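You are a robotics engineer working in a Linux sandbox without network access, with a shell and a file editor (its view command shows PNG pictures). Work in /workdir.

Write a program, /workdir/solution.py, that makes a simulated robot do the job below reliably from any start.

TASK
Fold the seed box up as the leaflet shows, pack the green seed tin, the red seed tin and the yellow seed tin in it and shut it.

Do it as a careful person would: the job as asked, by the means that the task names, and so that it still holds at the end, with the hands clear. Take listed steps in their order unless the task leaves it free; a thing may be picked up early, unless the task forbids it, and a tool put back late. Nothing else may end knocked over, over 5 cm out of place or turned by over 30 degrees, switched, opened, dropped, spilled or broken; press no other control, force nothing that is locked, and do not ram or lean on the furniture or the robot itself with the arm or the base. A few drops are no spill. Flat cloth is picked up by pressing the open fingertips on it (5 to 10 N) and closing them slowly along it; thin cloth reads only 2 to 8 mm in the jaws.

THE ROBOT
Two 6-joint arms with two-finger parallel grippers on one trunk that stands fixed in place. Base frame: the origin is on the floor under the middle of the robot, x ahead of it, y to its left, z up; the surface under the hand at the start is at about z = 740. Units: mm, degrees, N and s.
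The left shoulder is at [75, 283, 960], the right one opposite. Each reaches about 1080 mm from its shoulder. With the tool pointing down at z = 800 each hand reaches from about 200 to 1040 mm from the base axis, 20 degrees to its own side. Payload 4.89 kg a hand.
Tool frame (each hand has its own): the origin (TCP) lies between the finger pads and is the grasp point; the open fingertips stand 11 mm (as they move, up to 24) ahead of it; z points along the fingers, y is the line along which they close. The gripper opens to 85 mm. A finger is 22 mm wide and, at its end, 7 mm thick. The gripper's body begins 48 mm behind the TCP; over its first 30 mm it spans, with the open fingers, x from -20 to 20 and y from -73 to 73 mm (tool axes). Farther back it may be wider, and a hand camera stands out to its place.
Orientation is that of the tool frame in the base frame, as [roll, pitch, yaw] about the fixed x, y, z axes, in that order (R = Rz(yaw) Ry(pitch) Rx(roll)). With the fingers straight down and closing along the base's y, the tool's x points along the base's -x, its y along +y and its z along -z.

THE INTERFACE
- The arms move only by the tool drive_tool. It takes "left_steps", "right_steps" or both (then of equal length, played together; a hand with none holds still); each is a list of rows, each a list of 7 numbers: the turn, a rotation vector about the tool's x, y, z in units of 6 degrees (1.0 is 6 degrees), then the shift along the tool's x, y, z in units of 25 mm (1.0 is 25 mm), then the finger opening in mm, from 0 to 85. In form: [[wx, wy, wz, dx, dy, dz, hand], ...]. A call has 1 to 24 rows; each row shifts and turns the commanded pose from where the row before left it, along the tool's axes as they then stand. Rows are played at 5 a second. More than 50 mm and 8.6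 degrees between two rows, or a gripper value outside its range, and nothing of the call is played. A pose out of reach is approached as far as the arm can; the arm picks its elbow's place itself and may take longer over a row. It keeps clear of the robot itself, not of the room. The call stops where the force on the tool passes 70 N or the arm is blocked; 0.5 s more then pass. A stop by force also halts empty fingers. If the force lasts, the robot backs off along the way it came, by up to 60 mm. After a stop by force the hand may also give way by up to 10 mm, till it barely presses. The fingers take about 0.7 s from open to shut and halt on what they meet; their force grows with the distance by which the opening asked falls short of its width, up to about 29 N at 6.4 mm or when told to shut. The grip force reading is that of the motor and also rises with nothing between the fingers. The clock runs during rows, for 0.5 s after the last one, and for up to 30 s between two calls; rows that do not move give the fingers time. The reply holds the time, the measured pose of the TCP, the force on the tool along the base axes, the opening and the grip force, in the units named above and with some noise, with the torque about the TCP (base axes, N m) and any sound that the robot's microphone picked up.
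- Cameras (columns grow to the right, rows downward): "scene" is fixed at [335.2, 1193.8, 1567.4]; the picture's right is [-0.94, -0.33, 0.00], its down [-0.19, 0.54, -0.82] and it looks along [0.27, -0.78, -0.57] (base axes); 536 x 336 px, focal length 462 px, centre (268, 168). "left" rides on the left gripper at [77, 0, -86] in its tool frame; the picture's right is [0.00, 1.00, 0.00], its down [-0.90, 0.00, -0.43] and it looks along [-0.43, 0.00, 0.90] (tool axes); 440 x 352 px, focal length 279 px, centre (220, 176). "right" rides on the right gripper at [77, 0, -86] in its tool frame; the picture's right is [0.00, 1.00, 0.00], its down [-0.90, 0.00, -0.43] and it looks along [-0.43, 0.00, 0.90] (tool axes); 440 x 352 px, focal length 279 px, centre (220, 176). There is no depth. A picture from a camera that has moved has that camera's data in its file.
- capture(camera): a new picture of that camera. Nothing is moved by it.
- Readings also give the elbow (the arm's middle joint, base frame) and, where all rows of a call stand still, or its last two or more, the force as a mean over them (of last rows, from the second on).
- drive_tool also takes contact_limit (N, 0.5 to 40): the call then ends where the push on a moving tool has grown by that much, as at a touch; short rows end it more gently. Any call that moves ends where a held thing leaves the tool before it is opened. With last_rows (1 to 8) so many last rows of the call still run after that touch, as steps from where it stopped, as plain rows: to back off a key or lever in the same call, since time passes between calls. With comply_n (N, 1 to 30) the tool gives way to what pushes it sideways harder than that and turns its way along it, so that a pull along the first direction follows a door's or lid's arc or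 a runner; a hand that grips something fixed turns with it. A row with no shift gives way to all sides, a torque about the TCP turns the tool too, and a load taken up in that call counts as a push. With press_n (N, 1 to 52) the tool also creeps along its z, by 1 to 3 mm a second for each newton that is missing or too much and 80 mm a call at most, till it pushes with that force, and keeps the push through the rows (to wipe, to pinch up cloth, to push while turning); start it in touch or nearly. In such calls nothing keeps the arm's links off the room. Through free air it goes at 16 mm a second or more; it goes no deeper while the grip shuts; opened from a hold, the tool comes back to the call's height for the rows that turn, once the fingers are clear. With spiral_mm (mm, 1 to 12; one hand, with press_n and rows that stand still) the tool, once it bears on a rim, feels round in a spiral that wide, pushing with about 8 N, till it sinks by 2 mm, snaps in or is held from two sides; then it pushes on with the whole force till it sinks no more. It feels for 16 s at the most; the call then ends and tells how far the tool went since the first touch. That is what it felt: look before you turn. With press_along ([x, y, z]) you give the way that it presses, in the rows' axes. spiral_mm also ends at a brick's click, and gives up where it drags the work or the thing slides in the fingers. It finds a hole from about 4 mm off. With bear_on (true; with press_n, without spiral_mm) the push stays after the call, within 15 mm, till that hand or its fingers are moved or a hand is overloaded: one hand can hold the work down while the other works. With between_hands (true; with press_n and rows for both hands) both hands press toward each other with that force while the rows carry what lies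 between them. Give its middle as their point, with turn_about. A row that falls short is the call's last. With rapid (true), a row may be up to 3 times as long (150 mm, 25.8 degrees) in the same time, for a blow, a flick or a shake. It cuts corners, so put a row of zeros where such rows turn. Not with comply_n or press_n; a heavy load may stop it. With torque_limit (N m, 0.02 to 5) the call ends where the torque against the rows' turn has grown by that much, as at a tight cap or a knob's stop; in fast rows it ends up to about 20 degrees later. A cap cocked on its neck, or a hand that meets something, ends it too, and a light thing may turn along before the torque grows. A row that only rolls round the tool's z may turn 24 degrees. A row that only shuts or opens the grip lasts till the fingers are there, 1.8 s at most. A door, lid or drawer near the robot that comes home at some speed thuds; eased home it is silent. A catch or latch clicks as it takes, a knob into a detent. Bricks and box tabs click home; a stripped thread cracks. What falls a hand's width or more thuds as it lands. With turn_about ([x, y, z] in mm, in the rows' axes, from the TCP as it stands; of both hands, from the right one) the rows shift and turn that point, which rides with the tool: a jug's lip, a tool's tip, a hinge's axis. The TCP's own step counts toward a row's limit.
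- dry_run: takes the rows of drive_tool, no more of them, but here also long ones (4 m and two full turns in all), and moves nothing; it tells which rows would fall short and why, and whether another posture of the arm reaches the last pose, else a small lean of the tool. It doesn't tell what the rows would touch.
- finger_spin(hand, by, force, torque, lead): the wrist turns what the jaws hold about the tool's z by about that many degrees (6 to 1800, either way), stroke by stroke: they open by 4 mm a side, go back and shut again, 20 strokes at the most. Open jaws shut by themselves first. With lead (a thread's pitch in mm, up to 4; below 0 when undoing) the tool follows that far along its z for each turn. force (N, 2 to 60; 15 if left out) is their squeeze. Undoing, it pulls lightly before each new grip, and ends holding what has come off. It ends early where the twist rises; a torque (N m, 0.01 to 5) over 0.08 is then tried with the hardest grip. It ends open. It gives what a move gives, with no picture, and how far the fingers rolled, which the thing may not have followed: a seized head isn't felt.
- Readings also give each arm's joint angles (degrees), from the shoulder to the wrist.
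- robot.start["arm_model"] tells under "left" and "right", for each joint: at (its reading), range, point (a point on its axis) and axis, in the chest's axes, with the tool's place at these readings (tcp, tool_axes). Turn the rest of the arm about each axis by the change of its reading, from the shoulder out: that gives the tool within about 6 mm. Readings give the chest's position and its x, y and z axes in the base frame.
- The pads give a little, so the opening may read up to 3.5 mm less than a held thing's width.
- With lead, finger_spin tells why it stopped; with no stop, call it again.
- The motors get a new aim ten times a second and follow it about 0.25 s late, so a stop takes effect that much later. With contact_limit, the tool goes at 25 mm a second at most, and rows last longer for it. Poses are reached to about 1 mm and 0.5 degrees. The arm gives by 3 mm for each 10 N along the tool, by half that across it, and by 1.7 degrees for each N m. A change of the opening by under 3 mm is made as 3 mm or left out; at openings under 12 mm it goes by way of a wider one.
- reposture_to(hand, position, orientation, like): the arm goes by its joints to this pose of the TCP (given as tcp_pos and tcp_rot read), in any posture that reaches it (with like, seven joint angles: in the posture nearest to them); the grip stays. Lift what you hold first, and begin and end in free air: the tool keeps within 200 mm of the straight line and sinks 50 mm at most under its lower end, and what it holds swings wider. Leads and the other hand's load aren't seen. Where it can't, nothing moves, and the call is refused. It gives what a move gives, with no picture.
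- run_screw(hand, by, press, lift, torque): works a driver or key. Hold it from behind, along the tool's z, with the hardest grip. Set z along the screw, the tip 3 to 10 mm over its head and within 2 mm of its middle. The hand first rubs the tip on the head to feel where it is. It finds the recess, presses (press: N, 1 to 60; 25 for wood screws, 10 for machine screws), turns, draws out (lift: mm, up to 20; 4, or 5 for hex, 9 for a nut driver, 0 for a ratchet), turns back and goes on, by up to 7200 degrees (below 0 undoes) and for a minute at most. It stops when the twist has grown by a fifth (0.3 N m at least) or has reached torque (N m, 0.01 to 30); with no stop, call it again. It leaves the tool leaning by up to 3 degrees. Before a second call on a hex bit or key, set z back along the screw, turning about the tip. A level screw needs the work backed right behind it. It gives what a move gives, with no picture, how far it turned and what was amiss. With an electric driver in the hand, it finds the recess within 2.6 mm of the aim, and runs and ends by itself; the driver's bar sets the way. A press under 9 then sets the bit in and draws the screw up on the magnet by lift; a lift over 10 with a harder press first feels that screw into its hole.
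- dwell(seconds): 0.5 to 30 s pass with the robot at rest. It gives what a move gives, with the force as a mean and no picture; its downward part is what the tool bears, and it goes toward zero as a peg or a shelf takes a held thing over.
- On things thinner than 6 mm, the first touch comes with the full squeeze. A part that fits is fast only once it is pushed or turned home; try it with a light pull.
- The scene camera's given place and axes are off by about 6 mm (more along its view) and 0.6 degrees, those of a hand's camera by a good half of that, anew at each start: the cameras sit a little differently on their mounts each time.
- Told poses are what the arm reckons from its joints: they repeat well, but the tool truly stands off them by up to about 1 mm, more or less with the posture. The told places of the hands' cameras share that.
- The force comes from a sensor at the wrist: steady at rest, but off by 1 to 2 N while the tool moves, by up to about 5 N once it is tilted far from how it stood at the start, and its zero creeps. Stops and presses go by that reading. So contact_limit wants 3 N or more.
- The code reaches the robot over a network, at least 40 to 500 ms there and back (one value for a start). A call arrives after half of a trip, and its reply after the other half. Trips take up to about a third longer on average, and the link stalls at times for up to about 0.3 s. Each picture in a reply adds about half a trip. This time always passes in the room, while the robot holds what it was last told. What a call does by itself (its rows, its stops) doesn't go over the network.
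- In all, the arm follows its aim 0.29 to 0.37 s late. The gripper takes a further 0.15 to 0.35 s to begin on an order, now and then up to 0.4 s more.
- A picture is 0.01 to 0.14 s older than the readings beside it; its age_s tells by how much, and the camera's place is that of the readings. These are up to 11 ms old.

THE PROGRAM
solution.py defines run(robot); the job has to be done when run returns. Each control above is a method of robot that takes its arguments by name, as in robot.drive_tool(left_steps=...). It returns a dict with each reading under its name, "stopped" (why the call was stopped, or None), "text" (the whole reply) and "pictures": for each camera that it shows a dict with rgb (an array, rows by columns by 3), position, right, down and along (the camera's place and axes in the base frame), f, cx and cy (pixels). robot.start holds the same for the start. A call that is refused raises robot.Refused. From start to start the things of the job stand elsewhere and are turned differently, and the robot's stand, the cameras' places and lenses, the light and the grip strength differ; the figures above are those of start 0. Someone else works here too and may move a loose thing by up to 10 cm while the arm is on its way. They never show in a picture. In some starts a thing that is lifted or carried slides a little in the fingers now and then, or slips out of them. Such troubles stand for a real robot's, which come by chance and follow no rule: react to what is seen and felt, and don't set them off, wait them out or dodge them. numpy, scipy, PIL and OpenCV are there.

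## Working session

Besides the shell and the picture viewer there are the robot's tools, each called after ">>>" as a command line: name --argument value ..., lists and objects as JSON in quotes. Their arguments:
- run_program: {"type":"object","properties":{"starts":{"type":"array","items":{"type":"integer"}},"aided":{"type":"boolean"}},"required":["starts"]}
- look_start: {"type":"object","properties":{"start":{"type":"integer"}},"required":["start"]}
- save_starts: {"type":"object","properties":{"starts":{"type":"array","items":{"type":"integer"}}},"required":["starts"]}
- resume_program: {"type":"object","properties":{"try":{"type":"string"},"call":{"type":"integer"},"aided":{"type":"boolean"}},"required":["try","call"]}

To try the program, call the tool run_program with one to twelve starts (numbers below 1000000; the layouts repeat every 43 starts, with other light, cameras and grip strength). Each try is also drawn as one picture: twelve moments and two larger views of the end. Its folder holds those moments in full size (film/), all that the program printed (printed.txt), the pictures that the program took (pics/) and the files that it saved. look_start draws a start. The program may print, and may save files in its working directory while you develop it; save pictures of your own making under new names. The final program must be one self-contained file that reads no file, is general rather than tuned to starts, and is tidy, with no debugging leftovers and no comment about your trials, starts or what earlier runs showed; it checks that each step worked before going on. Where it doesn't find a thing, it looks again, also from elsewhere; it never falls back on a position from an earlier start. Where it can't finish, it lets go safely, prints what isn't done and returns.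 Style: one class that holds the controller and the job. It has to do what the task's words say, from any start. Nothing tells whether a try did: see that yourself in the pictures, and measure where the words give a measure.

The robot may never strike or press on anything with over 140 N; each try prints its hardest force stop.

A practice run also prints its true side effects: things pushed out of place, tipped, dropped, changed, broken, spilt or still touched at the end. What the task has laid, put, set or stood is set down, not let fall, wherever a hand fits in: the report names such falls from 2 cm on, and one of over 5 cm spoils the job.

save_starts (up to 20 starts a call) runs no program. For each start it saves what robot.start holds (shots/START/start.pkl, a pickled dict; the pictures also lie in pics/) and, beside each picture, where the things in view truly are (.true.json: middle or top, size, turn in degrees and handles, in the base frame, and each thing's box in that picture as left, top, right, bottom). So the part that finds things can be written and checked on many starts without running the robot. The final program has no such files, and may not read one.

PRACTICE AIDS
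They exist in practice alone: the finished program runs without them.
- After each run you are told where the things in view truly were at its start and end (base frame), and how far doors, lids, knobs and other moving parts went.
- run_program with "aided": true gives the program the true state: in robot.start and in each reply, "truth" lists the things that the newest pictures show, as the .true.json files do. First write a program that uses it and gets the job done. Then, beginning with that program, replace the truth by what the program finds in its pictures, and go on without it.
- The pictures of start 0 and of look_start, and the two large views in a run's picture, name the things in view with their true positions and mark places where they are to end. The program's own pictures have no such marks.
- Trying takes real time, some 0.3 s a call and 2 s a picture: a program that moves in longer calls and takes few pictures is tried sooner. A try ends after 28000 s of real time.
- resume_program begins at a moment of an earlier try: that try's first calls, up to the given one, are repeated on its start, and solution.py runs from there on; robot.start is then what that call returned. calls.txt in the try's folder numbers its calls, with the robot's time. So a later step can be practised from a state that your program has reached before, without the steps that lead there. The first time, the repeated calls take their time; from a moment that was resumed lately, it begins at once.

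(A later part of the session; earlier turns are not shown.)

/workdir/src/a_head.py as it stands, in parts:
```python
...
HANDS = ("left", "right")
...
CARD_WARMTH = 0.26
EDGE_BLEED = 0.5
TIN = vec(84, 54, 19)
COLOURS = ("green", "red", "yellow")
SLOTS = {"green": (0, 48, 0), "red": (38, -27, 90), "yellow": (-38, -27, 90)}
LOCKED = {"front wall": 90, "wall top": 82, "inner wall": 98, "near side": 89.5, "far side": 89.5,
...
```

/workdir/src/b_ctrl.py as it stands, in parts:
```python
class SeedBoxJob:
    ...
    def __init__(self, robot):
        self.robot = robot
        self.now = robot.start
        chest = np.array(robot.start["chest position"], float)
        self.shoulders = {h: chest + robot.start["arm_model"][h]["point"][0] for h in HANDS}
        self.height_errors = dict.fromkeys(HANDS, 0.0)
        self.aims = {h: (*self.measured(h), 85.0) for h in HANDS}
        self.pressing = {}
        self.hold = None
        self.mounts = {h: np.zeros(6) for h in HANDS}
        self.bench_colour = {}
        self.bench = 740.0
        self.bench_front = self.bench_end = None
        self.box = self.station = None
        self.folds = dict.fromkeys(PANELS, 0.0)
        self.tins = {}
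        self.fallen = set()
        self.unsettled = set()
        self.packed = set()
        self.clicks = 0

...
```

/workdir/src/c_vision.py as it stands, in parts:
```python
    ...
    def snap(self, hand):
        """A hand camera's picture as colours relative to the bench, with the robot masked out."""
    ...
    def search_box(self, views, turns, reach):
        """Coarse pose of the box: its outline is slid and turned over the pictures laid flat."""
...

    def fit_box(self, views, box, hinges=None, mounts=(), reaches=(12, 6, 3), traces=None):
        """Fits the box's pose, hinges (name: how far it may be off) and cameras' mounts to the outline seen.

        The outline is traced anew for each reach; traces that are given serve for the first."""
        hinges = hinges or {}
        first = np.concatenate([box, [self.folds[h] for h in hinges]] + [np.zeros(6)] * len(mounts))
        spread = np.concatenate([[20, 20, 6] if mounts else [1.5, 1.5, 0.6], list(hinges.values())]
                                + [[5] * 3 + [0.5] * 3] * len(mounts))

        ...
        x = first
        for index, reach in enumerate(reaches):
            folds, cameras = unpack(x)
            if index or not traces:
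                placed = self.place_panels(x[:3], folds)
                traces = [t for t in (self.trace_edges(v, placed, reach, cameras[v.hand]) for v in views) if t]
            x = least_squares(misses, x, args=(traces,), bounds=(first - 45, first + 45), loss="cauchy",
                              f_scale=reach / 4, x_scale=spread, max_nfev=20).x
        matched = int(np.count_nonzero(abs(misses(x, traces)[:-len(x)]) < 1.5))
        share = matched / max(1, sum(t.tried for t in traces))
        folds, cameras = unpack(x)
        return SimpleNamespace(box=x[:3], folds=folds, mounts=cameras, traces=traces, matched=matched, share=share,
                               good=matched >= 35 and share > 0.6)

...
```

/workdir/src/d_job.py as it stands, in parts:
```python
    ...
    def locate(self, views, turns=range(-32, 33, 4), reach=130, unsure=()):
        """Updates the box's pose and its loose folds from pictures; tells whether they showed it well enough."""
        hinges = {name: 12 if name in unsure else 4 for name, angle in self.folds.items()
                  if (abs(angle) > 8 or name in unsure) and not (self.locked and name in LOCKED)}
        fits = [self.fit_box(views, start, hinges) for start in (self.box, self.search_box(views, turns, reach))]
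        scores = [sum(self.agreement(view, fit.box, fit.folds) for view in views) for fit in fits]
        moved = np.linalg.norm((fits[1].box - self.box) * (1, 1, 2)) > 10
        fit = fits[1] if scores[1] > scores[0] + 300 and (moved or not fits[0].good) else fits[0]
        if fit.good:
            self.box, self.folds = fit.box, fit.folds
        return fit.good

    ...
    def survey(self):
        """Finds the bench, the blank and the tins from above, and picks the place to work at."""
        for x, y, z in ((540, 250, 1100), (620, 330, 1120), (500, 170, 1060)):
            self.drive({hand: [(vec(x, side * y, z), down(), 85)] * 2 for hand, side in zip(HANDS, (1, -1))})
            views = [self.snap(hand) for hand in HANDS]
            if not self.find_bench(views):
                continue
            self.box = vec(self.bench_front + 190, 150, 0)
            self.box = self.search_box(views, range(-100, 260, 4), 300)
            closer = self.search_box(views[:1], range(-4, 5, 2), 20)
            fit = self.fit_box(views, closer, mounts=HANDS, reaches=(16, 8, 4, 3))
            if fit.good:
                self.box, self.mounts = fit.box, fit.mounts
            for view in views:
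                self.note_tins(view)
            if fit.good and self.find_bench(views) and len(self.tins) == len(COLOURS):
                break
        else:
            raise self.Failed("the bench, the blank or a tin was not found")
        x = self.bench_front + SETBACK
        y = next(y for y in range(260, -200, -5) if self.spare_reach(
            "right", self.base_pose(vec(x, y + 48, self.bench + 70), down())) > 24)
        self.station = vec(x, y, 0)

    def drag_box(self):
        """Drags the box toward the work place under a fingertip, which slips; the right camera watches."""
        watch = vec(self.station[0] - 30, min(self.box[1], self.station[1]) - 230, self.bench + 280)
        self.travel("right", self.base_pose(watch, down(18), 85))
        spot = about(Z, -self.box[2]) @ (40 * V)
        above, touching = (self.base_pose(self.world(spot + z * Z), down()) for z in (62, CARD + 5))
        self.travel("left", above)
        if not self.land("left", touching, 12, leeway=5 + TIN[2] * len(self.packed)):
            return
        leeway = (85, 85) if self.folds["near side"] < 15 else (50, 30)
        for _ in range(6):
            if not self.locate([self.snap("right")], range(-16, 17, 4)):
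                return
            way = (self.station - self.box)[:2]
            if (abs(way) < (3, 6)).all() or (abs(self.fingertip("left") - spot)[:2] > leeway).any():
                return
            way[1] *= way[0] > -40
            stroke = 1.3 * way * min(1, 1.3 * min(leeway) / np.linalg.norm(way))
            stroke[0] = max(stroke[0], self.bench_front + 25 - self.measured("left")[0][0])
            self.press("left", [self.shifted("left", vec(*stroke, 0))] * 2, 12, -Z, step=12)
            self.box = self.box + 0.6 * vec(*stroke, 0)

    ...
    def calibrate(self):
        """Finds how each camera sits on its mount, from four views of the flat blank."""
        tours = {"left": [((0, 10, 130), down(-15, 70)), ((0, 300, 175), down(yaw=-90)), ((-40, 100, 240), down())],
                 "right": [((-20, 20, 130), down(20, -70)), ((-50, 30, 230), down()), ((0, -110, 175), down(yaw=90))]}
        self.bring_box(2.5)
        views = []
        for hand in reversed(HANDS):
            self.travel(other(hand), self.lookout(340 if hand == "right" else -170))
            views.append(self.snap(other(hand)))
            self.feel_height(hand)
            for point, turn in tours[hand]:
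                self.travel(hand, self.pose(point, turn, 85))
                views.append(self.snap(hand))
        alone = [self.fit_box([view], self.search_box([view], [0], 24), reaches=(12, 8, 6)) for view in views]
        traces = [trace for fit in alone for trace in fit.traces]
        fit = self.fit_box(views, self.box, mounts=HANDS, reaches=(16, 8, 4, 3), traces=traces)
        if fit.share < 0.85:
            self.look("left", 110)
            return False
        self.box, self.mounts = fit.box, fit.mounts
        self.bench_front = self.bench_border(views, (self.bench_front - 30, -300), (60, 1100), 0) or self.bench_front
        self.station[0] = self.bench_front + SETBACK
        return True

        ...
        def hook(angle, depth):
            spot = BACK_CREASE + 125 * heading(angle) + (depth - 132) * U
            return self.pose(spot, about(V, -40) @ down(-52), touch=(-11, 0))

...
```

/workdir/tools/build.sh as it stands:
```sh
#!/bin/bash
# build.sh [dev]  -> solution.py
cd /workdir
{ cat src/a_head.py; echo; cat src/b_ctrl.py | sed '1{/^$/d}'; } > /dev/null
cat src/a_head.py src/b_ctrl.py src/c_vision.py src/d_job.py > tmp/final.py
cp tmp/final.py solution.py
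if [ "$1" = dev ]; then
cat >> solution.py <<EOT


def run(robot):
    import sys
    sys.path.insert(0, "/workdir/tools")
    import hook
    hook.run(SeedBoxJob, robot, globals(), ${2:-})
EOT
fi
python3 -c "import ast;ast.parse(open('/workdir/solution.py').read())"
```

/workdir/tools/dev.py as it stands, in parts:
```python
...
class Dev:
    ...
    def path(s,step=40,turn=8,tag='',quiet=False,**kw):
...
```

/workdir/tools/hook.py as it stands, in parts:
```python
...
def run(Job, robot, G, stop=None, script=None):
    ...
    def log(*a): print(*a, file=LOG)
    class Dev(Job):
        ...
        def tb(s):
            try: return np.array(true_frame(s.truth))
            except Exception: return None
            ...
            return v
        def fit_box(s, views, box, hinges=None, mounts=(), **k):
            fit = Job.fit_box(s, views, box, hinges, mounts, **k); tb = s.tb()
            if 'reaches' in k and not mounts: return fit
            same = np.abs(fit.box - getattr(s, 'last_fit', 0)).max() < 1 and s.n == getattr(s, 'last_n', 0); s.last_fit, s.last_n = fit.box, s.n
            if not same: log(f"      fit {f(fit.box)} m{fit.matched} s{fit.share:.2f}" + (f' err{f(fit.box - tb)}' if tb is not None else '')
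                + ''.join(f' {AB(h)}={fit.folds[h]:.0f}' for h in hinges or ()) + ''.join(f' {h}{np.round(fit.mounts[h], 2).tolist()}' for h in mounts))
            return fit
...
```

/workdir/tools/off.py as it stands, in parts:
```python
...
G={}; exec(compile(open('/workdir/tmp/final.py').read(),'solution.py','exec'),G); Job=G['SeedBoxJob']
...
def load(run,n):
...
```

```bash
cd /workdir && python3 - <<'EOF'
def sub(p,old,new):
    s=open(p).read(); assert s.count(old)==1,(p,old,s.count(old)); open(p,'w').write(s.replace(old,new))
import subprocess
def where(t): 
    return [p for p in ('src/a_head.py','src/b_ctrl.py','src/c_vision.py','src/d_job.py') if t in open(p).read()][0]
def S(old,new): sub(where(old),old,new)
S("""        self.mounts = {h: np.zeros(6) for h in HANDS}
""","""        self.mounts = {h: np.zeros(6) for h in HANDS}
        self.calibrated = False
""")
S("""    def fit_box(self, views, box, hinges=None, mounts=(), reaches=(12, 6, 3), traces=None):""",
  """    def fit_box(self, views, box, reaches, hinges=None, mounts=(), traces=None):""")
S("""[:-len(x)]) < 1.5))""","""[:-len(x)]) < reaches[-1] / 2))""")
S("""        fits = [self.fit_box(views, start, hinges) for start in (self.box, self.search_box(views, turns, reach))]
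""","""        starts = (self.box, self.search_box(views, turns, reach))
        fits = [self.fit_box(views, start, TIGHT if self.calibrated else LOOSE, hinges) for start in starts]
""")
S("""self.fit_box(views, closer, mounts=HANDS, reaches=(16, 8, 4, 3))""","""self.fit_box(views, closer, WIDE_TO_TIGHT, mounts=HANDS)""")
S("""self.search_box([view], [0], 24), reaches=(12, 8, 6))""","""self.search_box([view], [0], 24), LOOSE)""")
S("""self.fit_box(views, self.box, mounts=HANDS, reaches=(16, 8, 4, 3), traces=traces)""","""self.fit_box(views, self.box, WIDE_TO_TIGHT, mounts=HANDS, traces=traces)""")
S("""            return False
        self.box, self.mounts = fit.box, fit.mounts
        self.bench_front""","""            return False
        self.box, self.mounts, self.calibrated = fit.box, fit.mounts, True
        self.bench_front""")
S("""EDGE_BLEED = 0.5
""","""EDGE_BLEED = 0.5
# How far, in pixels, an edge is sought from the model's outline in each round of a fit.
LOOSE, TIGHT, WIDE_TO_TIGHT = (12, 8, 6), (12, 6, 3), (16, 8, 4, 3)
""")
S("""        for _ in range(6):
            if not self.locate([self.snap("right")], range(-16, 17, 4)):
                return
""","""        for strokes in range(6):
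            if not self.locate([self.snap("right")], range(-16, 17, 4)) and strokes:
                return
""")
sub('tools/hook.py',"""        def fit_box(s, views, box, hinges=None, mounts=(), **k):
            fit = Job.fit_box(s, views, box, hinges, mounts, **k); tb = s.tb()
            if 'reaches' in k and not mounts: return fit""","""        def fit_box(s, views, box, reaches, hinges=None, mounts=(), **k):
            fit = Job.fit_box(s, views, box, reaches, hinges, mounts, **k); tb = s.tb()
            if hinges is None and not mounts: return fit""")
EOF
tools/build.sh && diff bak/solution_070.py solution.py | grep -c '^[<>]'; awk 'length>120' solution.py | wc -l
cat > tmp/q.py <<'EOF'
import sys,re; sys.path.insert(0,'/workdir/tools')
from off import *
from multiprocessing import Pool
import copy
def one(a):
    run,n=a
    try: j,v=load(run,n)
    except Exception as e: return None
    if v.tb is None or not hasattr(j,'bench_end') or j.bench_end is None or set(j.folds)!=set(G['PANELS']): return None
    out=[]
    for cal in (True,False):
        k=copy.copy(j); k.calibrated=cal
        ok=k.locate([v],range(-16,17,4)) if 'drag' in v.where else k.locate([v])
        e=k.box-v.tb; e[2]=(e[2]+180)%360-180
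        out.append((ok,e))
    return run,n,v.where,out
jobs=[]
for p in sorted(glob.glob('/workdir/runs/0[5-7]*/log.txt')):
    L=open(p).read().split('\n')
    if not any('survey' in l for l in L[:3]): continue
    for l in L:
        if '== calibrate() -> True' in l: break
        m=re.match(r'(\d+) \d+ (drag_box<bring_box|look<bring_box) CAP',l)
        if m: jobs.append((p.split('/')[-2],int(m.group(1))))
with Pool(4) as P: R=[r for r in P.map(one,jobs) if r]
print(len(jobs),len(R))
for i,name in enumerate(('tight','loose')):
    ok=np.array([r[3][i][0] for r in R]); E=np.array([abs(r[3][i][1]) for r in R])[ok]
    print(name,'bad',(~ok).sum(),'err 50/95/max',np.percentile(E,[50,95,100],axis=0).round(1).tolist())
for r in R:
    if not r[3][1][0] or abs(r[3][1][1]).max()>7: print(r[:3],r[3][0][0],r[3][1][0],r[3][1][1].round(1))
EOF
nproc; timeout 560 python3 tmp/q.py
```

```text
22
0
2
432 432
tight bad 20 err 50/95/max [[1.7, 1.9, 0.2], [3.9, 4.1, 0.5], [5.4, 7.5, 0.6]]
loose bad 12 err 50/95/max [[1.7, 1.9, 0.2], [3.9, 4.1, 0.5], [5.4, 7.5, 0.6]]
('060_start95', 17, 'drag_box<bring_box') True True [-4.1 -7.5 -0.1]
('060_start95', 21, 'drag_box<bring_box') True True [-4.4 -7.2 -0.2]
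('064_start39', 55, 'look<bring_box') False False [-18.8  12.8 -63.8]
('064_start39', 57, 'look<bring_box') False False [-18.8  12.8 -63.8]
('064_start39', 59, 'look<bring_box') False False [-18.8  12.8 -63.8]
('064_start82', 35, 'look<bring_box') False False [-12.    0.3 -70.4]
('064_start82', 37, 'look<bring_box') False False [-12.    0.3 -70.4]
('064_start82', 39, 'look<bring_box') False False [-11.9   0.3 -70.4]
('066_start39', 122, 'look<bring_box') False False [  -1.2 -185.5  -35.9]
('066_start39', 124, 'look<bring_box') False False [  -1.2 -185.5  -35.9]
('066_start39', 126, 'look<bring_box') False False [  -1.2 -185.5  -35.9]
('066_start82', 124, 'look<bring_box') False False [   3.1 -183.1  -35.2]
('066_start82', 126, 'look<bring_box') False False [   3.1 -183.1  -35.2]
('066_start82', 128, 'look<bring_box') False False [   3.1 -183.1  -35.2]
```

```bash
cd /workdir && tools/build.sh && timeout 500 python3 tools/mock.py 1 0 2>&1 | tail -3; tools/build.sh; cmp solution.py tmp/final.py && cp solution.py bak/solution_074.py && cp -r src bak/src_074
```

```text
The box is folded, packed and shut.
0 front 550 station [660. 195.   0.] calls 261 pics 48 t 672 
    raise_back_wall<fold_back_wall {'gap': 117, 'ml': 337, 'mr': 118, 'low': 33, 'jl': 90, 'jr': 33}
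```

>>> run_program --starts '[165,208,251,96,97,98,99,100,101,102,103,104]'

```text
start 165: the program ran to its end; ended at 810 s after 321 calls; force stops 0; side effects: none; picture: runs/074_start165/film.png
truly, at the start (base frame, mm): seed box middle [762.0, 209.0, 741.0], turned -9.0 degrees; seed tin middle [779.0, -67.0, 749.0], turned -16.0 degrees; seed box inside top [762.0, 210.0, 743.0], turned -9.0 degrees; seed tin middle [688.0, -217.0, 749.0], turned -150.0 degrees; seed tin middle [627.0, -109.0, 749.0], turned 73.0 degrees; seed box left back ear middle [659.0, 342.0, 741.0], turned to 0.0 degrees (shut 90.0, open 0.0); seed box left side middle [641.0, 227.0, 741.0], turned to 0.0 degrees (shut 90.0, open 0.0); seed box back wall middle [779.0, 325.0, 741.0], turned to -0.0 degrees (shut 90.0, open 0.0); seed box left lid wing middle [686.0, 455.0, 741.0], turned to 0.0 degrees (shut 90.0, open 0.0); seed box left front ear middle [624.0, 111.0, 741.0], turned to -0.0 degrees (shut 90.0, open 0.0); seed box lid middle [796.0, 435.0, 741.0], turned to 0.0 degrees (shut 90.0, open 0.0); seed box front wall middle [745.0, 93.0, 741.0], turned to -0.0 degrees (shut 90.0, open 0.0); seed box wall top middle [740.0, 64.0, 741.0], turned to -0.0 degrees (shut 90.0, open 0.0); seed box right back ear middle [900.0, 306.0, 741.0], turned to 0.0 degrees (shut 90.0, open 0.0); seed box right side middle [883.0, 191.0, 741.0], turned to 0.0 degrees (shut 90.0, open 0.0); seed box inner wall middle [736.0, 36.0, 741.0], turned to -0.0 degrees (shut 90.0, open 0.0)
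truly, at the end (base frame, mm): seed box middle [605.0, 230.0, 741.0], turned -1.0 degrees; seed box inside top [605.0, 231.0, 743.0], turned -1.0 degrees; seed box wall top middle [603.0, 141.0, 793.0], turned to 89.2 degrees (shut 90.0, open 0.0); seed box lid flap middle [603.0, 149.0, 770.0], turned to 86.9 degrees (shut 90.0, open 0.0); seed box lid middle [605.0, 237.0, 792.0], turned to 92.9 degrees (shut 90.0, open 0.0); seed box inner wall middle [603.0, 145.0, 768.0], turned to 90.0 degrees (shut 90.0, open 0.0); seed box front wall middle [603.0, 138.0, 767.0], turned to 89.4 degrees (shut 90.0, open 0.0); seed box left lid wing middle [513.0, 236.0, 772.0], turned to 89.6 degrees (shut 90.0, open 0.0); seed box left side middle [509.0, 232.0, 767.0], turned to 90.3 degrees (shut 90.0, open 0.0); seed box right lid wing middle [695.0, 231.0, 772.0], turned to 95.2 degrees (shut 90.0, open 0.0); seed box right side middle [701.0, 227.0, 767.0], turned to 90.4 degrees (shut 90.0, open 0.0); seed box left back ear middle [539.0, 320.0, 767.0], turned to 89.8 degrees (shut 90.0, open 0.0); seed box back wall middle [607.0, 322.0, 767.0], turned to 87.6 degrees (shut 90.0, open 0.0); seed box right back ear middle [675.0, 316.0, 767.0], turned to 89.5 degrees (shut 90.0, open 0.0)
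truly, parts that move: seed box left back ear turns from 90 (shut) to 0 (open) degrees: 0 at the start, -75.9 to 172 on the way, 89.8 at the end; seed box left side turns from 90 (shut) to 0 (open) degrees: 0 at the start, -0.4 to 160.2 on the way, 90.3 at the end; seed box back wall turns from 90 (shut) to 0 (open) degrees: -0 at the start, -0 to 90.8 on the way, 87.6 at the end; seed box left lid wing turns from 90 (shut) to 0 (open) degrees: 0 at the start, 0 to 166.6 on the way, 89.6 at the end; seed box left front ear turns from 90 (shut) to 0 (open) degrees: -0 at the start, -76 to 161.1 on the way, 89.6 at the end; seed box lid turns from 90 (shut) to 0 (open) degrees: 0 at the start, -4.6 to 92.9 on the way, 92.9 at the end; seed box front wall turns from 90 (shut) to 0 (open) degrees: -0 at the start, -0 to 90.5 on the way, 89.4 at the end; seed box wall top turns from 90 (shut) to 0 (open) degrees: -0 at the start, -0 to 98.1 on the way, 89.2 at the end
The box is folded, packed and shut.

start 208: the program ran to its end; ended at 680 s after 322 calls; force stops 0; side effects: none; picture: runs/074_start208/film.png
truly, at the start (base frame, mm): seed box middle [762.0, 209.0, 741.0], turned -9.0 degrees; seed tin middle [779.0, -67.0, 749.0], turned -16.0 degrees; seed box inside top [762.0, 210.0, 743.0], turned -9.0 degrees; seed tin middle [688.0, -217.0, 749.0], turned -150.0 degrees; seed tin middle [627.0, -109.0, 749.0], turned 73.0 degrees; seed box left side middle [641.0, 227.0, 741.0], turned to 0.0 degrees (shut 90.0, open 0.0); seed box left back ear middle [659.0, 342.0, 741.0], turned to 0.0 degrees (shut 90.0, open 0.0); seed box left front ear middle [624.0, 111.0, 741.0], turned to -0.0 degrees (shut 90.0, open 0.0); seed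 box back wall middle [779.0, 325.0, 741.0], turned to -0.0 degrees (shut 90.0, open 0.0); seed box front wall middle [745.0, 93.0, 741.0], turned to -0.0 degrees (shut 90.0, open 0.0); seed box wall top middle [740.0, 64.0, 741.0], turned to -0.0 degrees (shut 90.0, open 0.0); seed box left lid wing middle [686.0, 455.0, 741.0], turned to 0.0 degrees (shut 90.0, open 0.0); seed box inner wall middle [736.0, 36.0, 741.0], turned to -0.0 degrees (shut 90.0, open 0.0); seed box lid middle [796.0, 435.0, 741.0], turned to 0.0 degrees (shut 90.0, open 0.0); seed box right side middle [883.0, 191.0, 741.0], turned to 0.0 degrees (shut 90.0, open 0.0); seed box right back ear middle [900.0, 306.0, 741.0], turned to 0.0 degrees (shut 90.0, open 0.0)
truly, at the end (base frame, mm): seed box middle [610.0, 235.0, 741.0], turned -1.0 degrees; seed box inside top [610.0, 237.0, 743.0], turned -1.0 degrees; seed box wall top middle [609.0, 146.0, 793.0], turned to 87.5 degrees (shut 90.0, open 0.0); seed box lid flap middle [609.0, 155.0, 771.0], turned to 87.2 degrees (shut 90.0, open 0.0); seed box lid middle [611.0, 242.0, 792.0], turned to 92.5 degrees (shut 90.0, open 0.0); seed box inner wall middle [609.0, 150.0, 768.0], turned to 91.7 degrees (shut 90.0, open 0.0); seed box front wall middle [609.0, 143.0, 767.0], turned to 89.4 degrees (shut 90.0, open 0.0); seed box left lid wing middle [519.0, 240.0, 772.0], turned to 90.1 degrees (shut 90.0, open 0.0); seed box left side middle [514.0, 236.0, 767.0], turned to 90.3 degrees (shut 90.0, open 0.0); seed box right lid wing middle [701.0, 237.0, 772.0], turned to 92.9 degrees (shut 90.0, open 0.0); seed box right side middle [707.0, 234.0, 767.0], turned to 90.3 degrees (shut 90.0, open 0.0); seed box left back ear middle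 [544.0, 324.0, 767.0], turned to 89.7 degrees (shut 90.0, open 0.0); seed box back wall middle [612.0, 328.0, 767.0], turned to 87.5 degrees (shut 90.0, open 0.0); seed box right back ear middle [679.0, 322.0, 767.0], turned to 89.5 degrees (shut 90.0, open 0.0)
truly, parts that move: seed box left side turns from 90 (shut) to 0 (open) degrees: 0 at the start, -0.2 to 160.2 on the way, 90.3 at the end; seed box left back ear turns from 90 (shut) to 0 (open) degrees: 0 at the start, -76.1 to 172 on the way, 89.7 at the end; seed box left front ear turns from 90 (shut) to 0 (open) degrees: -0 at the start, -76.1 to 162.1 on the way, 89.6 at the end; seed box back wall turns from 90 (shut) to 0 (open) degrees: -0 at the start, -0 to 90.8 on the way, 87.5 at the end; seed box front wall turns from 90 (shut) to 0 (open) degrees: -0 at the start, -0 to 90.5 on the way, 89.4 at the end; seed box wall top turns from 90 (shut) to 0 (open) degrees: -0 at the start, -0 to 98.1 on the way, 87.5 at the end; seed box left lid wing turns from 90 (shut) to 0 (open) degrees: 0 at the start, 0 to 166.4 on the way, 90.1 at the end; seed box inner wall turns from 90 (shut) to 0 (open) degrees: -0 at the start, -1.6 to 109 on the way, 91.7 at the end
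The box is folded, packed and shut.

start 251: the program ran to its end; ended at 674 s after 326 calls; force stops 0; side effects: none; picture: runs/074_start251/film.png
truly, at the start (base frame, mm): seed box middle [762.0, 209.0, 741.0], turned -9.0 degrees; seed tin middle [779.0, -67.0, 749.0], turned -16.0 degrees; seed box inside top [762.0, 210.0, 743.0], turned -9.0 degrees; seed tin middle [688.0, -217.0, 749.0], turned -150.0 degrees; seed tin middle [627.0, -109.0, 749.0], turned 73.0 degrees; seed box left back ear middle [659.0, 342.0, 741.0], turned to 0.0 degrees (shut 90.0, open 0.0); seed box left side middle [641.0, 227.0, 741.0], turned to 0.0 degrees (shut 90.0, open 0.0); seed box back wall middle [779.0, 325.0, 741.0], turned to -0.0 degrees (shut 90.0, open 0.0); seed box left lid wing middle [686.0, 455.0, 741.0], turned to 0.0 degrees (shut 90.0, open 0.0); seed box lid middle [796.0, 435.0, 741.0], turned to 0.0 degrees (shut 90.0, open 0.0); seed box left front ear middle [624.0, 111.0, 741.0], turned to -0.0 degrees (shut 90.0, open 0.0); seed box front wall middle [745.0, 93.0, 741.0], turned to -0.0 degrees (shut 90.0, open 0.0); seed box right back ear middle [900.0, 306.0, 741.0], turned to 0.0 degrees (shut 90.0, open 0.0); seed box right side middle [883.0, 191.0, 741.0], turned to 0.0 degrees (shut 90.0, open 0.0); seed box wall top middle [740.0, 64.0, 741.0], turned to -0.0 degrees (shut 90.0, open 0.0); seed box right lid wing middle [907.0, 422.0, 741.0], turned to 0.0 degrees (shut 90.0, open 0.0)
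truly, at the end (base frame, mm): seed box middle [608.0, 230.0, 741.0], turned -1.0 degrees; seed box inside top [608.0, 231.0, 743.0], turned -1.0 degrees; seed box wall top middle [607.0, 141.0, 793.0], turned to 88.6 degrees (shut 90.0, open 0.0); seed box lid flap middle [607.0, 149.0, 770.0], turned to 87.0 degrees (shut 90.0, open 0.0); seed box lid middle [608.0, 237.0, 792.0], turned to 92.7 degrees (shut 90.0, open 0.0); seed box inner wall middle [607.0, 145.0, 768.0], turned to 90.6 degrees (shut 90.0, open 0.0); seed box front wall middle [607.0, 138.0, 767.0], turned to 89.4 degrees (shut 90.0, open 0.0); seed box left lid wing middle [516.0, 235.0, 772.0], turned to 89.9 degrees (shut 90.0, open 0.0); seed box left side middle [512.0, 231.0, 767.0], turned to 90.3 degrees (shut 90.0, open 0.0); seed box right lid wing middle [699.0, 232.0, 772.0], turned to 93.2 degrees (shut 90.0, open 0.0); seed box right side middle [704.0, 228.0, 767.0], turned to 90.3 degrees (shut 90.0, open 0.0); seed box left back ear middle [541.0, 319.0, 767.0], turned to 89.8 degrees (shut 90.0, open 0.0); seed box back wall middle [609.0, 322.0, 767.0], turned to 87.6 degrees (shut 90.0, open 0.0); seed box right back ear middle [677.0, 317.0, 767.0], turned to 89.6 degrees (shut 90.0, open 0.0)
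truly, parts that move: seed box left back ear turns from 90 (shut) to 0 (open) degrees: 0 at the start, -76 to 172.1 on the way, 89.8 at the end; seed box left side turns from 90 (shut) to 0 (open) degrees: 0 at the start, -0.2 to 160.4 on the way, 90.3 at the end; seed box back wall turns from 90 (shut) to 0 (open) degrees: -0 at the start, -0 to 90.8 on the way, 87.6 at the end; seed box left lid wing turns from 90 (shut) to 0 (open) degrees: 0 at the start, -0.3 to 168.1 on the way, 89.9 at the end; seed box lid turns from 90 (shut) to 0 (open) degrees: 0 at the start, -2.3 to 92.7 on the way, 92.7 at the end; seed box left front ear turns from 90 (shut) to 0 (open) degrees: -0 at the start, -76.7 to 164.5 on the way, 89.6 at the end; seed box front wall turns from 90 (shut) to 0 (open) degrees: -0 at the start, -0 to 90.5 on the way, 89.4 at the end; seed box right back ear turns from 90 (shut) to 0 (open) degrees: 0 at the start, -78.1 to 172.1 on the way, 89.6 at the end
The box is folded, packed and shut.

start 96: the program ran to its end; ended at 763 s after 351 calls; force stops 0; side effects: none; picture: runs/074_start96/film.png
truly, at the start (base frame, mm): seed box middle [707.0, 12.0, 741.0], turned 0.0 degrees; seed tin middle [604.0, -265.0, 749.0], turned 28.0 degrees; seed box inside top [707.0, 14.0, 743.0], turned 0.0 degrees; seed tin middle [946.0, -106.0, 749.0], turned -2.0 degrees; seed tin middle [936.0, -251.0, 749.0], turned 124.0 degrees; seed box left back ear middle [586.0, 129.0, 741.0], turned to 0.0 degrees (shut 90.0, open 0.0); seed box left lid wing middle [596.0, 245.0, 741.0], turned to 0.0 degrees (shut 90.0, open 0.0); seed box inner wall middle [706.0, -163.0, 741.0], turned to -0.0 degrees (shut 90.0, open 0.0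); seed box left front ear middle [585.0, -105.0, 741.0], turned to -0.0 degrees (shut 90.0, open 0.0); seed box wall top middle [707.0, -134.0, 741.0], turned to -0.0 degrees (shut 90.0, open 0.0); seed box left side middle [585.0, 13.0, 741.0], turned to 0.0 degrees (shut 90.0, open 0.0); seed box lid middle [708.0, 241.0, 741.0], turned to 0.0 degrees (shut 90.0, open 0.0); seed box back wall middle [708.0, 129.0, 741.0], turned to -0.0 degrees (shut 90.0, open 0.0); seed box front wall middle [707.0, -105.0, 741.0], turned to -0.0 degrees (shut 90.0, open 0.0); seed box lid flap middle [709.0, 349.0, 741.0], turned to 0.0 degrees (shut 90.0, open 0.0); seed box right front ear middle [829.0, -106.0, 741.0], turned to -0.0 degrees (shut 90.0, open 0.0)
truly, at the end (base frame, mm): seed box middle [612.0, 233.0, 741.0], turned -1.0 degrees; seed box inside top [612.0, 235.0, 743.0], turned -1.0 degrees; seed box wall top middle [611.0, 144.0, 793.0], turned to 86.7 degrees (shut 90.0, open 0.0); seed box lid flap middle [611.0, 153.0, 770.0], turned to 87.0 degrees (shut 90.0, open 0.0); seed box inner wall middle [611.0, 148.0, 768.0], turned to 92.5 degrees (shut 90.0, open 0.0); seed box lid middle [613.0, 240.0, 792.0], turned to 92.7 degrees (shut 90.0, open 0.0); seed box front wall middle [611.0, 141.0, 767.0], turned to 89.4 degrees (shut 90.0, open 0.0); seed box left lid wing middle [521.0, 238.0, 772.0], turned to 90.2 degrees (shut 90.0, open 0.0); seed box left side middle [516.0, 235.0, 767.0], turned to 90.3 degrees (shut 90.0, open 0.0); seed box right lid wing middle [703.0, 235.0, 772.0], turned to 93.8 degrees (shut 90.0, open 0.0); seed box right side middle [709.0, 231.0, 767.0], turned to 90.3 degrees (shut 90.0, open 0.0); seed box left back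 ear middle [546.0, 323.0, 767.0], turned to 89.5 degrees (shut 90.0, open 0.0); seed box back wall middle [614.0, 326.0, 767.0], turned to 87.5 degrees (shut 90.0, open 0.0); seed box right back ear middle [682.0, 320.0, 767.0], turned to 89.5 degrees (shut 90.0, open 0.0)
truly, parts that move: seed box left back ear turns from 90 (shut) to 0 (open) degrees: 0 at the start, -76.2 to 172 on the way, 89.5 at the end; seed box left lid wing turns from 90 (shut) to 0 (open) degrees: 0 at the start, 0 to 165.7 on the way, 90.2 at the end; seed box inner wall turns from 90 (shut) to 0 (open) degrees: -0 at the start, -1.6 to 108.7 on the way, 92.5 at the end; seed box left front ear turns from 90 (shut) to 0 (open) degrees: -0 at the start, -76.8 to 163.4 on the way, 89.6 at the end; seed box wall top turns from 90 (shut) to 0 (open) degrees: -0 at the start, -0 to 98.2 on the way, 86.7 at the end; seed box left side turns from 90 (shut) to 0 (open) degrees: 0 at the start, -0.1 to 160.4 on the way, 90.3 at the end; seed box lid turns from 90 (shut) to 0 (open) degrees: 0 at the start, -2.3 to 92.7 on the way, 92.7 at the end; seed box back wall turns from 90 (shut) to 0 (open) degrees: -0 at the start, -0 to 90.8 on the way, 87.5 at the end
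The box is folded, packed and shut.

start 97: the program ran to its end; ended at 878 s after 344 calls; force stops 0; side effects: none; picture: runs/074_start97/film.png
truly, at the start (base frame, mm): seed box middle [838.0, 5.0, 741.0], turned 26.0 degrees; seed tin middle [661.0, -118.0, 749.0], turned 83.0 degrees; seed box inside top [837.0, 7.0, 743.0], turned 26.0 degrees; seed tin middle [674.0, -303.0, 749.0], turned -83.0 degrees; seed tin middle [935.0, -264.0, 749.0], turned 144.0 degrees; seed box left lid wing middle [634.0, 164.0, 741.0], turned to 0.0 degrees (shut 90.0, open 0.0); seed box left front ear middle [781.0, -154.0, 741.0], turned to -0.0 degrees (shut 90.0, open 0.0); seed box left back ear middle [677.0, 55.0, 741.0], turned to 0.0 degrees (shut 90.0, open 0.0); seed box left side middle [729.0, -49.0, 741.0], turned to 0.0 degrees (shut 90.0, open 0.0); seed box lid middle [736.0, 210.0, 741.0], turned to 0.0 degrees (shut 90.0, open 0.0); seed box lid flap middle [688.0, 307.0, 741.0], turned to 0.0 degrees (shut 90.0, open 0.0); seed box back wall middle [786.0, 110.0, 741.0], turned to -0.0 degrees (shut 90.0, open 0.0); seed box inner wall middle [916.0, -151.0, 741.0], turned to -0.0 degrees (shut 90.0, open 0.0); seed box wall top middle [903.0, -126.0, 741.0], turned to -0.0 degrees (shut 90.0, open 0.0); seed box front wall middle [890.0, -100.0, 741.0], turned to -0.0 degrees (shut 90.0, open 0.0)
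truly, at the end (base frame, mm): seed box middle [703.0, 138.0, 741.0], turned 1.0 degrees; seed box inside top [703.0, 139.0, 743.0], turned 1.0 degrees; seed box wall top middle [704.0, 49.0, 793.0], turned to 90.2 degrees (shut 90.0, open 0.0); seed box lid flap middle [704.0, 57.0, 771.0], turned to 87.1 degrees (shut 90.0, open 0.0); seed box lid middle [703.0, 145.0, 792.0], turned to 92.6 degrees (shut 90.0, open 0.0); seed box inner wall middle [704.0, 53.0, 767.0], turned to 89.0 degrees (shut 90.0, open 0.0); seed box front wall middle [704.0, 46.0, 767.0], turned to 89.4 degrees (shut 90.0, open 0.0); seed box left lid wing middle [611.0, 140.0, 772.0], turned to 88.8 degrees (shut 90.0, open 0.0); seed box left side middle [607.0, 137.0, 767.0], turned to 90.1 degrees (shut 90.0, open 0.0); seed box right lid wing middle [793.0, 142.0, 772.0], turned to 96.1 degrees (shut 90.0, open 0.0); seed box right side middle [799.0, 139.0, 767.0], turned to 90.1 degrees (shut 90.0, open 0.0); seed box left back ear middle [634.0, 225.0, 767.0], turned to 89.6 degrees (shut 90.0, open 0.0); seed box back wall middle [702.0, 230.0, 767.0], turned to 87.5 degrees (shut 90.0, open 0.0); seed box right back ear middle [770.0, 227.0, 767.0], turned to 89.5 degrees (shut 90.0, open 0.0)
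truly, parts that move: seed box left lid wing turns from 90 (shut) to 0 (open) degrees: 0 at the start, -0.8 to 168.2 on the way, 88.8 at the end; seed box left front ear turns from 90 (shut) to 0 (open) degrees: -0 at the start, -76.1 to 163 on the way, 89.6 at the end; seed box left back ear turns from 90 (shut) to 0 (open) degrees: 0 at the start, -75.5 to 172 on the way, 89.6 at the end; seed box left side turns from 90 (shut) to 0 (open) degrees: 0 at the start, -0.4 to 160.2 on the way, 90.1 at the end; seed box lid turns from 90 (shut) to 0 (open) degrees: 0 at the start, -4.5 to 92.6 on the way, 92.6 at the end; seed box lid flap turns from 90 (shut) to 0 (open) degrees: 0 at the start, 0 to 109.8 on the way, 87.1 at the end; seed box back wall turns from 90 (shut) to 0 (open) degrees: -0 at the start, -0 to 90.8 on the way, 87.5 at the end; seed box inner wall turns from 90 (shut) to 0 (open) degrees: -0 at the start, -1.5 to 109.3 on the way, 89 at the end
The green tin slipped out of the fingers; looking for it again.
The box is folded, packed and shut.

start 98: the program ran to its end; ended at 776 s after 383 calls; force stops 0; side effects: none; picture: runs/074_start98/film.png
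truly, at the start (base frame, mm): seed box middle [752.0, 239.0, 741.0], turned -22.0 degrees; seed tin middle [740.0, -213.0, 749.0], turned -97.0 degrees; seed box inside top [753.0, 240.0, 743.0], turned -22.0 degrees; seed tin middle [758.0, -50.0, 749.0], turned 2.0 degrees; seed tin middle [859.0, -269.0, 749.0], turned 101.0 degrees; seed box left front ear middle [595.0, 175.0, 741.0], turned to -0.0 degrees (shut 90.0, open 0.0); seed box left side middle [639.0, 284.0, 741.0], turned to 0.0 degrees (shut 90.0, open 0.0); seed box front wall middle [708.0, 130.0, 741.0], turned to -0.0 degrees (shut 90.0, open 0.0); seed box left back ear middle [683.0, 393.0, 741.0], turned to 0.0 degrees (shut 90.0, open 0.0); seed box wall top middle [697.0, 103.0, 741.0], turned to -0.0 degrees (shut 90.0, open 0.0); seed box inner wall middle [687.0, 77.0, 741.0], turned to -0.0 degrees (shut 90.0, open 0.0); seed box back wall middle [796.0, 347.0, 741.0], turned to -0.0 degrees (shut 90.0, open 0.0); seed box left lid wing middle [735.0, 496.0, 741.0], turned to 0.0 degrees (shut 90.0, open 0.0); seed box right front ear middle [821.0, 84.0, 741.0], turned to -0.0 degrees (shut 90.0, open 0.0); seed box right side middle [865.0, 193.0, 741.0], turned to 0.0 degrees (shut 90.0, open 0.0); seed box lid middle [838.0, 451.0, 741.0], turned to 0.0 degrees (shut 90.0, open 0.0)
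truly, at the end (base frame, mm): seed box middle [658.0, 189.0, 741.0], turned -1.0 degrees; seed box inside top [658.0, 191.0, 743.0], turned -1.0 degrees; seed box wall top middle [657.0, 101.0, 793.0], turned to 87.5 degrees (shut 90.0, open 0.0); seed box lid flap middle [657.0, 109.0, 771.0], turned to 87.1 degrees (shut 90.0, open 0.0); seed box lid middle [659.0, 196.0, 792.0], turned to 92.5 degrees (shut 90.0, open 0.0); seed box inner wall middle [657.0, 105.0, 768.0], turned to 91.7 degrees (shut 90.0, open 0.0); seed box front wall middle [657.0, 98.0, 767.0], turned to 89.4 degrees (shut 90.0, open 0.0); seed box left lid wing middle [566.0, 195.0, 772.0], turned to 89.4 degrees (shut 90.0, open 0.0); seed box left side middle [562.0, 191.0, 767.0], turned to 90.3 degrees (shut 90.0, open 0.0); seed box right lid wing middle [749.0, 191.0, 772.0], turned to 93.2 degrees (shut 90.0, open 0.0); seed box right side middle [755.0, 187.0, 767.0], turned to 90.4 degrees (shut 90.0, open 0.0); seed box left back ear middle [592.0, 279.0, 767.0], turned to 89.8 degrees (shut 90.0, open 0.0); seed box back wall middle [660.0, 282.0, 767.0], turned to 87.5 degrees (shut 90.0, open 0.0); seed box right back ear middle [728.0, 276.0, 767.0], turned to 89.5 degrees (shut 90.0, open 0.0); leaflet middle [1027.0, 143.0, 873.0], turned -93.0 degrees
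truly, parts that move: seed box left front ear turns from 90 (shut) to 0 (open) degrees: -0 at the start, -76.7 to 161.3 on the way, 89.6 at the end; seed box left side turns from 90 (shut) to 0 (open) degrees: 0 at the start, -0.2 to 160.4 on the way, 90.3 at the end; seed box front wall turns from 90 (shut) to 0 (open) degrees: -0 at the start, -0 to 90.9 on the way, 89.4 at the end; seed box left back ear turns from 90 (shut) to 0 (open) degrees: 0 at the start, -76.4 to 172.1 on the way, 89.8 at the end; seed box wall top turns from 90 (shut) to 0 (open) degrees: -0 at the start, -0.1 to 97.7 on the way, 87.5 at the end; seed box inner wall turns from 90 (shut) to 0 (open) degrees: -0 at the start, -1.7 to 108.7 on the way, 91.7 at the end; seed box back wall turns from 90 (shut) to 0 (open) degrees: -0 at the start, -0 to 90.8 on the way, 87.5 at the end; seed box left lid wing turns from 90 (shut) to 0 (open) degrees: 0 at the start, 0 to 167.4 on the way, 89.4 at the end
The box is folded, packed and shut.

start 99: the program ran to its end; ended at 712 s after 360 calls; force stops 0; side effects: none; picture: runs/074_start99/film.png
truly, at the start (base frame, mm): seed box middle [804.0, 289.0, 741.0], turned -18.0 degrees; seed tin middle [662.0, -159.0, 749.0], turned 107.0 degrees; seed box inside top [804.0, 291.0, 743.0], turned -18.0 degrees; seed tin middle [717.0, -41.0, 749.0], turned -142.0 degrees; seed tin middle [879.0, -43.0, 749.0], turned -11.0 degrees; seed box left side middle [688.0, 328.0, 741.0], turned to 0.0 degrees (shut 90.0, open 0.0); seed box left back ear middle [724.0, 439.0, 741.0], turned to 0.0 degrees (shut 90.0, open 0.0); seed box back wall middle [840.0, 401.0, 741.0], turned to -0.0 degrees (shut 90.0, open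 0.0); seed box left front ear middle [651.0, 216.0, 741.0], turned to -0.0 degrees (shut 90.0, open 0.0); seed box left lid wing middle [770.0, 545.0, 741.0], turned to 0.0 degrees (shut 90.0, open 0.0); seed box front wall middle [767.0, 178.0, 741.0], turned to -0.0 degrees (shut 90.0, open 0.0); seed box lid middle [876.0, 507.0, 741.0], turned to 0.0 degrees (shut 90.0, open 0.0); seed box wall top middle [758.0, 151.0, 741.0], turned to -0.0 degrees (shut 90.0, open 0.0); seed box inner wall middle [749.0, 124.0, 741.0], turned to -0.0 degrees (shut 90.0, open 0.0); seed box right side middle [920.0, 251.0, 741.0], turned to 0.0 degrees (shut 90.0, open 0.0); seed box right back ear middle [956.0, 362.0, 741.0], turned to 0.0 degrees (shut 90.0, open 0.0)
truly, at the end (base frame, mm): seed box middle [660.0, 191.0, 741.0], turned -2.0 degrees; seed box inside top [660.0, 192.0, 743.0], turned -2.0 degrees; seed box wall top middle [657.0, 102.0, 793.0], turned to 89.1 degrees (shut 90.0, open 0.0); seed box lid flap middle [658.0, 111.0, 770.0], turned to 86.9 degrees (shut 90.0, open 0.0); seed box lid middle [661.0, 198.0, 792.0], turned to 92.8 degrees (shut 90.0, open 0.0); seed box inner wall middle [657.0, 106.0, 768.0], turned to 90.1 degrees (shut 90.0, open 0.0); seed box front wall middle [657.0, 99.0, 767.0], turned to 89.4 degrees (shut 90.0, open 0.0); seed box left lid wing middle [569.0, 198.0, 772.0], turned to 90.1 degrees (shut 90.0, open 0.0); seed box left side middle [564.0, 194.0, 767.0], turned to 90.4 degrees (shut 90.0, open 0.0); seed box right lid wing middle [752.0, 191.0, 772.0], turned to 92.5 degrees (shut 90.0, open 0.0); seed box right side middle [757.0, 187.0, 767.0], turned to 90.5 degrees (shut 90.0, open 0.0); seed box left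 back ear middle [596.0, 282.0, 767.0], turned to 89.5 degrees (shut 90.0, open 0.0); seed box back wall middle [664.0, 283.0, 767.0], turned to 87.5 degrees (shut 90.0, open 0.0); seed box right back ear middle [731.0, 277.0, 767.0], turned to 89.5 degrees (shut 90.0, open 0.0)
truly, parts that move: seed box left side turns from 90 (shut) to 0 (open) degrees: 0 at the start, -0.2 to 160.4 on the way, 90.4 at the end; seed box left back ear turns from 90 (shut) to 0 (open) degrees: 0 at the start, -76.8 to 172 on the way, 89.5 at the end; seed box back wall turns from 90 (shut) to 0 (open) degrees: -0 at the start, -0 to 90.8 on the way, 87.5 at the end; seed box left front ear turns from 90 (shut) to 0 (open) degrees: -0 at the start, -76.8 to 160.5 on the way, 89.6 at the end; seed box left lid wing turns from 90 (shut) to 0 (open) degrees: 0 at the start, -0.1 to 168.9 on the way, 90.1 at the end; seed box front wall turns from 90 (shut) to 0 (open) degrees: -0 at the start, -0 to 90.6 on the way, 89.4 at the end; seed box lid turns from 90 (shut) to 0 (open) degrees: 0 at the start, -2.3 to 92.8 on the way, 92.8 at the end; seed box wall top turns from 90 (shut) to 0 (open) degrees: -0 at the start, -0 to 98.5 on the way, 89.1 at the end
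The box is folded, packed and shut.

start 100: the program ran to its end; ended at 702 s after 308 calls; force stops 0; side effects: none; picture: runs/074_start100/film.png
truly, at the start (base frame, mm): seed box middle [762.0, 67.0, 741.0], turned 7.0 degrees; seed tin middle [849.0, -387.0, 749.0], turned 18.0 degrees; seed box inside top [762.0, 69.0, 743.0], turned 7.0 degrees; seed tin middle [764.0, -231.0, 749.0], turned 90.0 degrees; seed tin middle [966.0, -128.0, 749.0], turned 59.0 degrees; seed box left back ear middle [627.0, 169.0, 741.0], turned to 0.0 degrees (shut 90.0, open 0.0); seed box left lid wing middle [623.0, 285.0, 741.0], turned to 0.0 degrees (shut 90.0, open 0.0); seed box left side middle [641.0, 53.0, 741.0], turned to 0.0 degrees (shut 90.0, open 0.0); seed box back wall middle [748.0, 184.0, 741.0], turned to -0.0 degrees (shut 90.0, open 0.0); seed box lid middle [735.0, 295.0, 741.0], turned to 0.0 degrees (shut 90.0, open 0.0); seed box lid flap middle [722.0, 402.0, 741.0], turned to 0.0 degrees (shut 90.0, open 0.0); seed box left front ear middle [655.0, -64.0, 741.0], turned to -0.0 degrees (shut 90.0, open 0.0); seed box inner wall middle [783.0, -106.0, 741.0], turned to -0.0 degrees (shut 90.0, open 0.0); seed box right lid wing middle [845.0, 312.0, 741.0], turned to 0.0 degrees (shut 90.0, open 0.0); seed box wall top middle [779.0, -78.0, 741.0], turned to -0.0 degrees (shut 90.0, open 0.0); seed box right back ear middle [869.0, 198.0, 741.0], turned to 0.0 degrees (shut 90.0, open 0.0)
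truly, at the end (base frame, mm): seed box middle [712.0, 147.0, 741.0], turned -1.0 degrees; seed box inside top [712.0, 148.0, 743.0], turned -1.0 degrees; seed box wall top middle [710.0, 58.0, 793.0], turned to 89.1 degrees (shut 90.0, open 0.0); seed box lid flap middle [710.0, 67.0, 771.0], turned to 87.0 degrees (shut 90.0, open 0.0); seed box lid middle [712.0, 154.0, 792.0], turned to 92.7 degrees (shut 90.0, open 0.0); seed box inner wall middle [710.0, 62.0, 768.0], turned to 90.1 degrees (shut 90.0, open 0.0); seed box front wall middle [710.0, 55.0, 767.0], turned to 89.4 degrees (shut 90.0, open 0.0); seed box left lid wing middle [620.0, 152.0, 772.0], turned to 89.5 degrees (shut 90.0, open 0.0); seed box left side middle [615.0, 148.0, 767.0], turned to 90.3 degrees (shut 90.0, open 0.0); seed box right lid wing middle [802.0, 149.0, 772.0], turned to 93.9 degrees (shut 90.0, open 0.0); seed box right side middle [808.0, 145.0, 767.0], turned to 90.5 degrees (shut 90.0, open 0.0); seed box left back ear middle [645.0, 236.0, 767.0], turned to 89.6 degrees (shut 90.0, open 0.0); seed box back wall middle [713.0, 239.0, 767.0], turned to 87.5 degrees (shut 90.0, open 0.0); seed box right back ear middle [781.0, 234.0, 767.0], turned to 89.5 degrees (shut 90.0, open 0.0)
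truly, parts that move: seed box left back ear turns from 90 (shut) to 0 (open) degrees: 0 at the start, -76.9 to 172 on the way, 89.6 at the end; seed box left lid wing turns from 90 (shut) to 0 (open) degrees: 0 at the start, -0.2 to 170.4 on the way, 89.5 at the end; seed box left side turns from 90 (shut) to 0 (open) degrees: 0 at the start, -0.1 to 160.5 on the way, 90.3 at the end; seed box back wall turns from 90 (shut) to 0 (open) degrees: -0 at the start, -0 to 90.8 on the way, 87.5 at the end; seed box lid turns from 90 (shut) to 0 (open) degrees: 0 at the start, -4.5 to 92.7 on the way, 92.7 at the end; seed box lid flap turns from 90 (shut) to 0 (open) degrees: 0 at the start, 0 to 107.7 on the way, 87 at the end; seed box left front ear turns from 90 (shut) to 0 (open) degrees: -0 at the start, -77.1 to 162.3 on the way, 89.6 at the end; seed box inner wall turns from 90 (shut) to 0 (open) degrees: -0 at the start, -1.6 to 109.7 on the way, 90.1 at the end
The box is folded, packed and shut.

start 101: the program ran to its end; ended at 646 s after 295 calls; force stops 0; side effects: none; picture: runs/074_start101/film.png
truly, at the start (base frame, mm): seed box middle [628.0, 144.0, 741.0], turned 1.0 degrees; seed tin middle [911.0, -42.0, 749.0], turned 92.0 degrees; seed box inside top [628.0, 146.0, 743.0], turned 1.0 degrees; seed tin middle [688.0, -144.0, 749.0], turned -114.0 degrees; seed tin middle [803.0, -159.0, 749.0], turned 67.0 degrees; seed box back wall middle [625.0, 261.0, 741.0], turned to -0.0 degrees (shut 90.0, open 0.0); seed box right back ear middle [747.0, 264.0, 741.0], turned to 0.0 degrees (shut 90.0, open 0.0); seed box left back ear middle [503.0, 258.0, 741.0], turned to 0.0 degrees (shut 90.0, open 0.0); seed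 box lid middle [622.0, 373.0, 741.0], turned to 0.0 degrees (shut 90.0, open 0.0); seed box right side middle [750.0, 147.0, 741.0], turned to 0.0 degrees (shut 90.0, open 0.0); seed box left side middle [506.0, 141.0, 741.0], turned to 0.0 degrees (shut 90.0, open 0.0); seed box right lid wing middle [734.0, 379.0, 741.0], turned to 0.0 degrees (shut 90.0, open 0.0); seed box left lid wing middle [510.0, 374.0, 741.0], turned to 0.0 degrees (shut 90.0, open 0.0); seed box inner wall middle [632.0, -31.0, 741.0], turned to -0.0 degrees (shut 90.0, open 0.0); seed box front wall middle [631.0, 27.0, 741.0], turned to -0.0 degrees (shut 90.0, open 0.0); seed box wall top middle [631.0, -2.0, 741.0], turned to -0.0 degrees (shut 90.0, open 0.0)
truly, at the end (base frame, mm): seed box middle [606.0, 231.0, 741.0], turned -1.0 degrees; seed box inside top [606.0, 233.0, 743.0], turned -1.0 degrees; seed box wall top middle [604.0, 143.0, 793.0], turned to 89.2 degrees (shut 90.0, open 0.0); seed box lid flap middle [604.0, 151.0, 771.0], turned to 87.1 degrees (shut 90.0, open 0.0); seed box lid middle [606.0, 238.0, 792.0], turned to 92.6 degrees (shut 90.0, open 0.0); seed box inner wall middle [604.0, 146.0, 768.0], turned to 90.0 degrees (shut 90.0, open 0.0); seed box front wall middle [604.0, 139.0, 767.0], turned to 89.4 degrees (shut 90.0, open 0.0); seed box left lid wing middle [514.0, 237.0, 772.0], turned to 90.0 degrees (shut 90.0, open 0.0); seed box left side middle [509.0, 233.0, 767.0], turned to 90.0 degrees (shut 90.0, open 0.0); seed box right lid wing middle [697.0, 233.0, 772.0], turned to 93.7 degrees (shut 90.0, open 0.0); seed box right side middle [702.0, 229.0, 767.0], turned to 90.2 degrees (shut 90.0, open 0.0); seed box left back ear middle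 [540.0, 321.0, 767.0], turned to 89.5 degrees (shut 90.0, open 0.0); seed box back wall middle [608.0, 324.0, 767.0], turned to 87.5 degrees (shut 90.0, open 0.0); seed box right back ear middle [675.0, 318.0, 767.0], turned to 89.5 degrees (shut 90.0, open 0.0)
truly, parts that move: seed box back wall turns from 90 (shut) to 0 (open) degrees: -0 at the start, -0 to 90.8 on the way, 87.5 at the end; seed box right back ear turns from 90 (shut) to 0 (open) degrees: 0 at the start, -77.9 to 172.1 on the way, 89.5 at the end; seed box left back ear turns from 90 (shut) to 0 (open) degrees: 0 at the start, -76.1 to 172.1 on the way, 89.5 at the end; seed box lid turns from 90 (shut) to 0 (open) degrees: 0 at the start, -2.4 to 92.6 on the way, 92.6 at the end; seed box right side turns from 90 (shut) to 0 (open) degrees: 0 at the start, 0 to 160.8 on the way, 90.2 at the end; seed box left side turns from 90 (shut) to 0 (open) degrees: 0 at the start, -0.3 to 160.5 on the way, 90 at the end; seed box right lid wing turns from 90 (shut) to 0 (open) degrees: 0 at the start, 0 to 172 on the way, 93.7 at the end; seed box left lid wing turns from 90 (shut) to 0 (open) degrees: 0 at the start, -0.4 to 167.4 on the way, 90 at the end
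The box is folded, packed and shut.

start 102: the program ran to its end; ended at 751 s after 322 calls; force stops 0; side effects: none; picture: runs/074_start102/film.png
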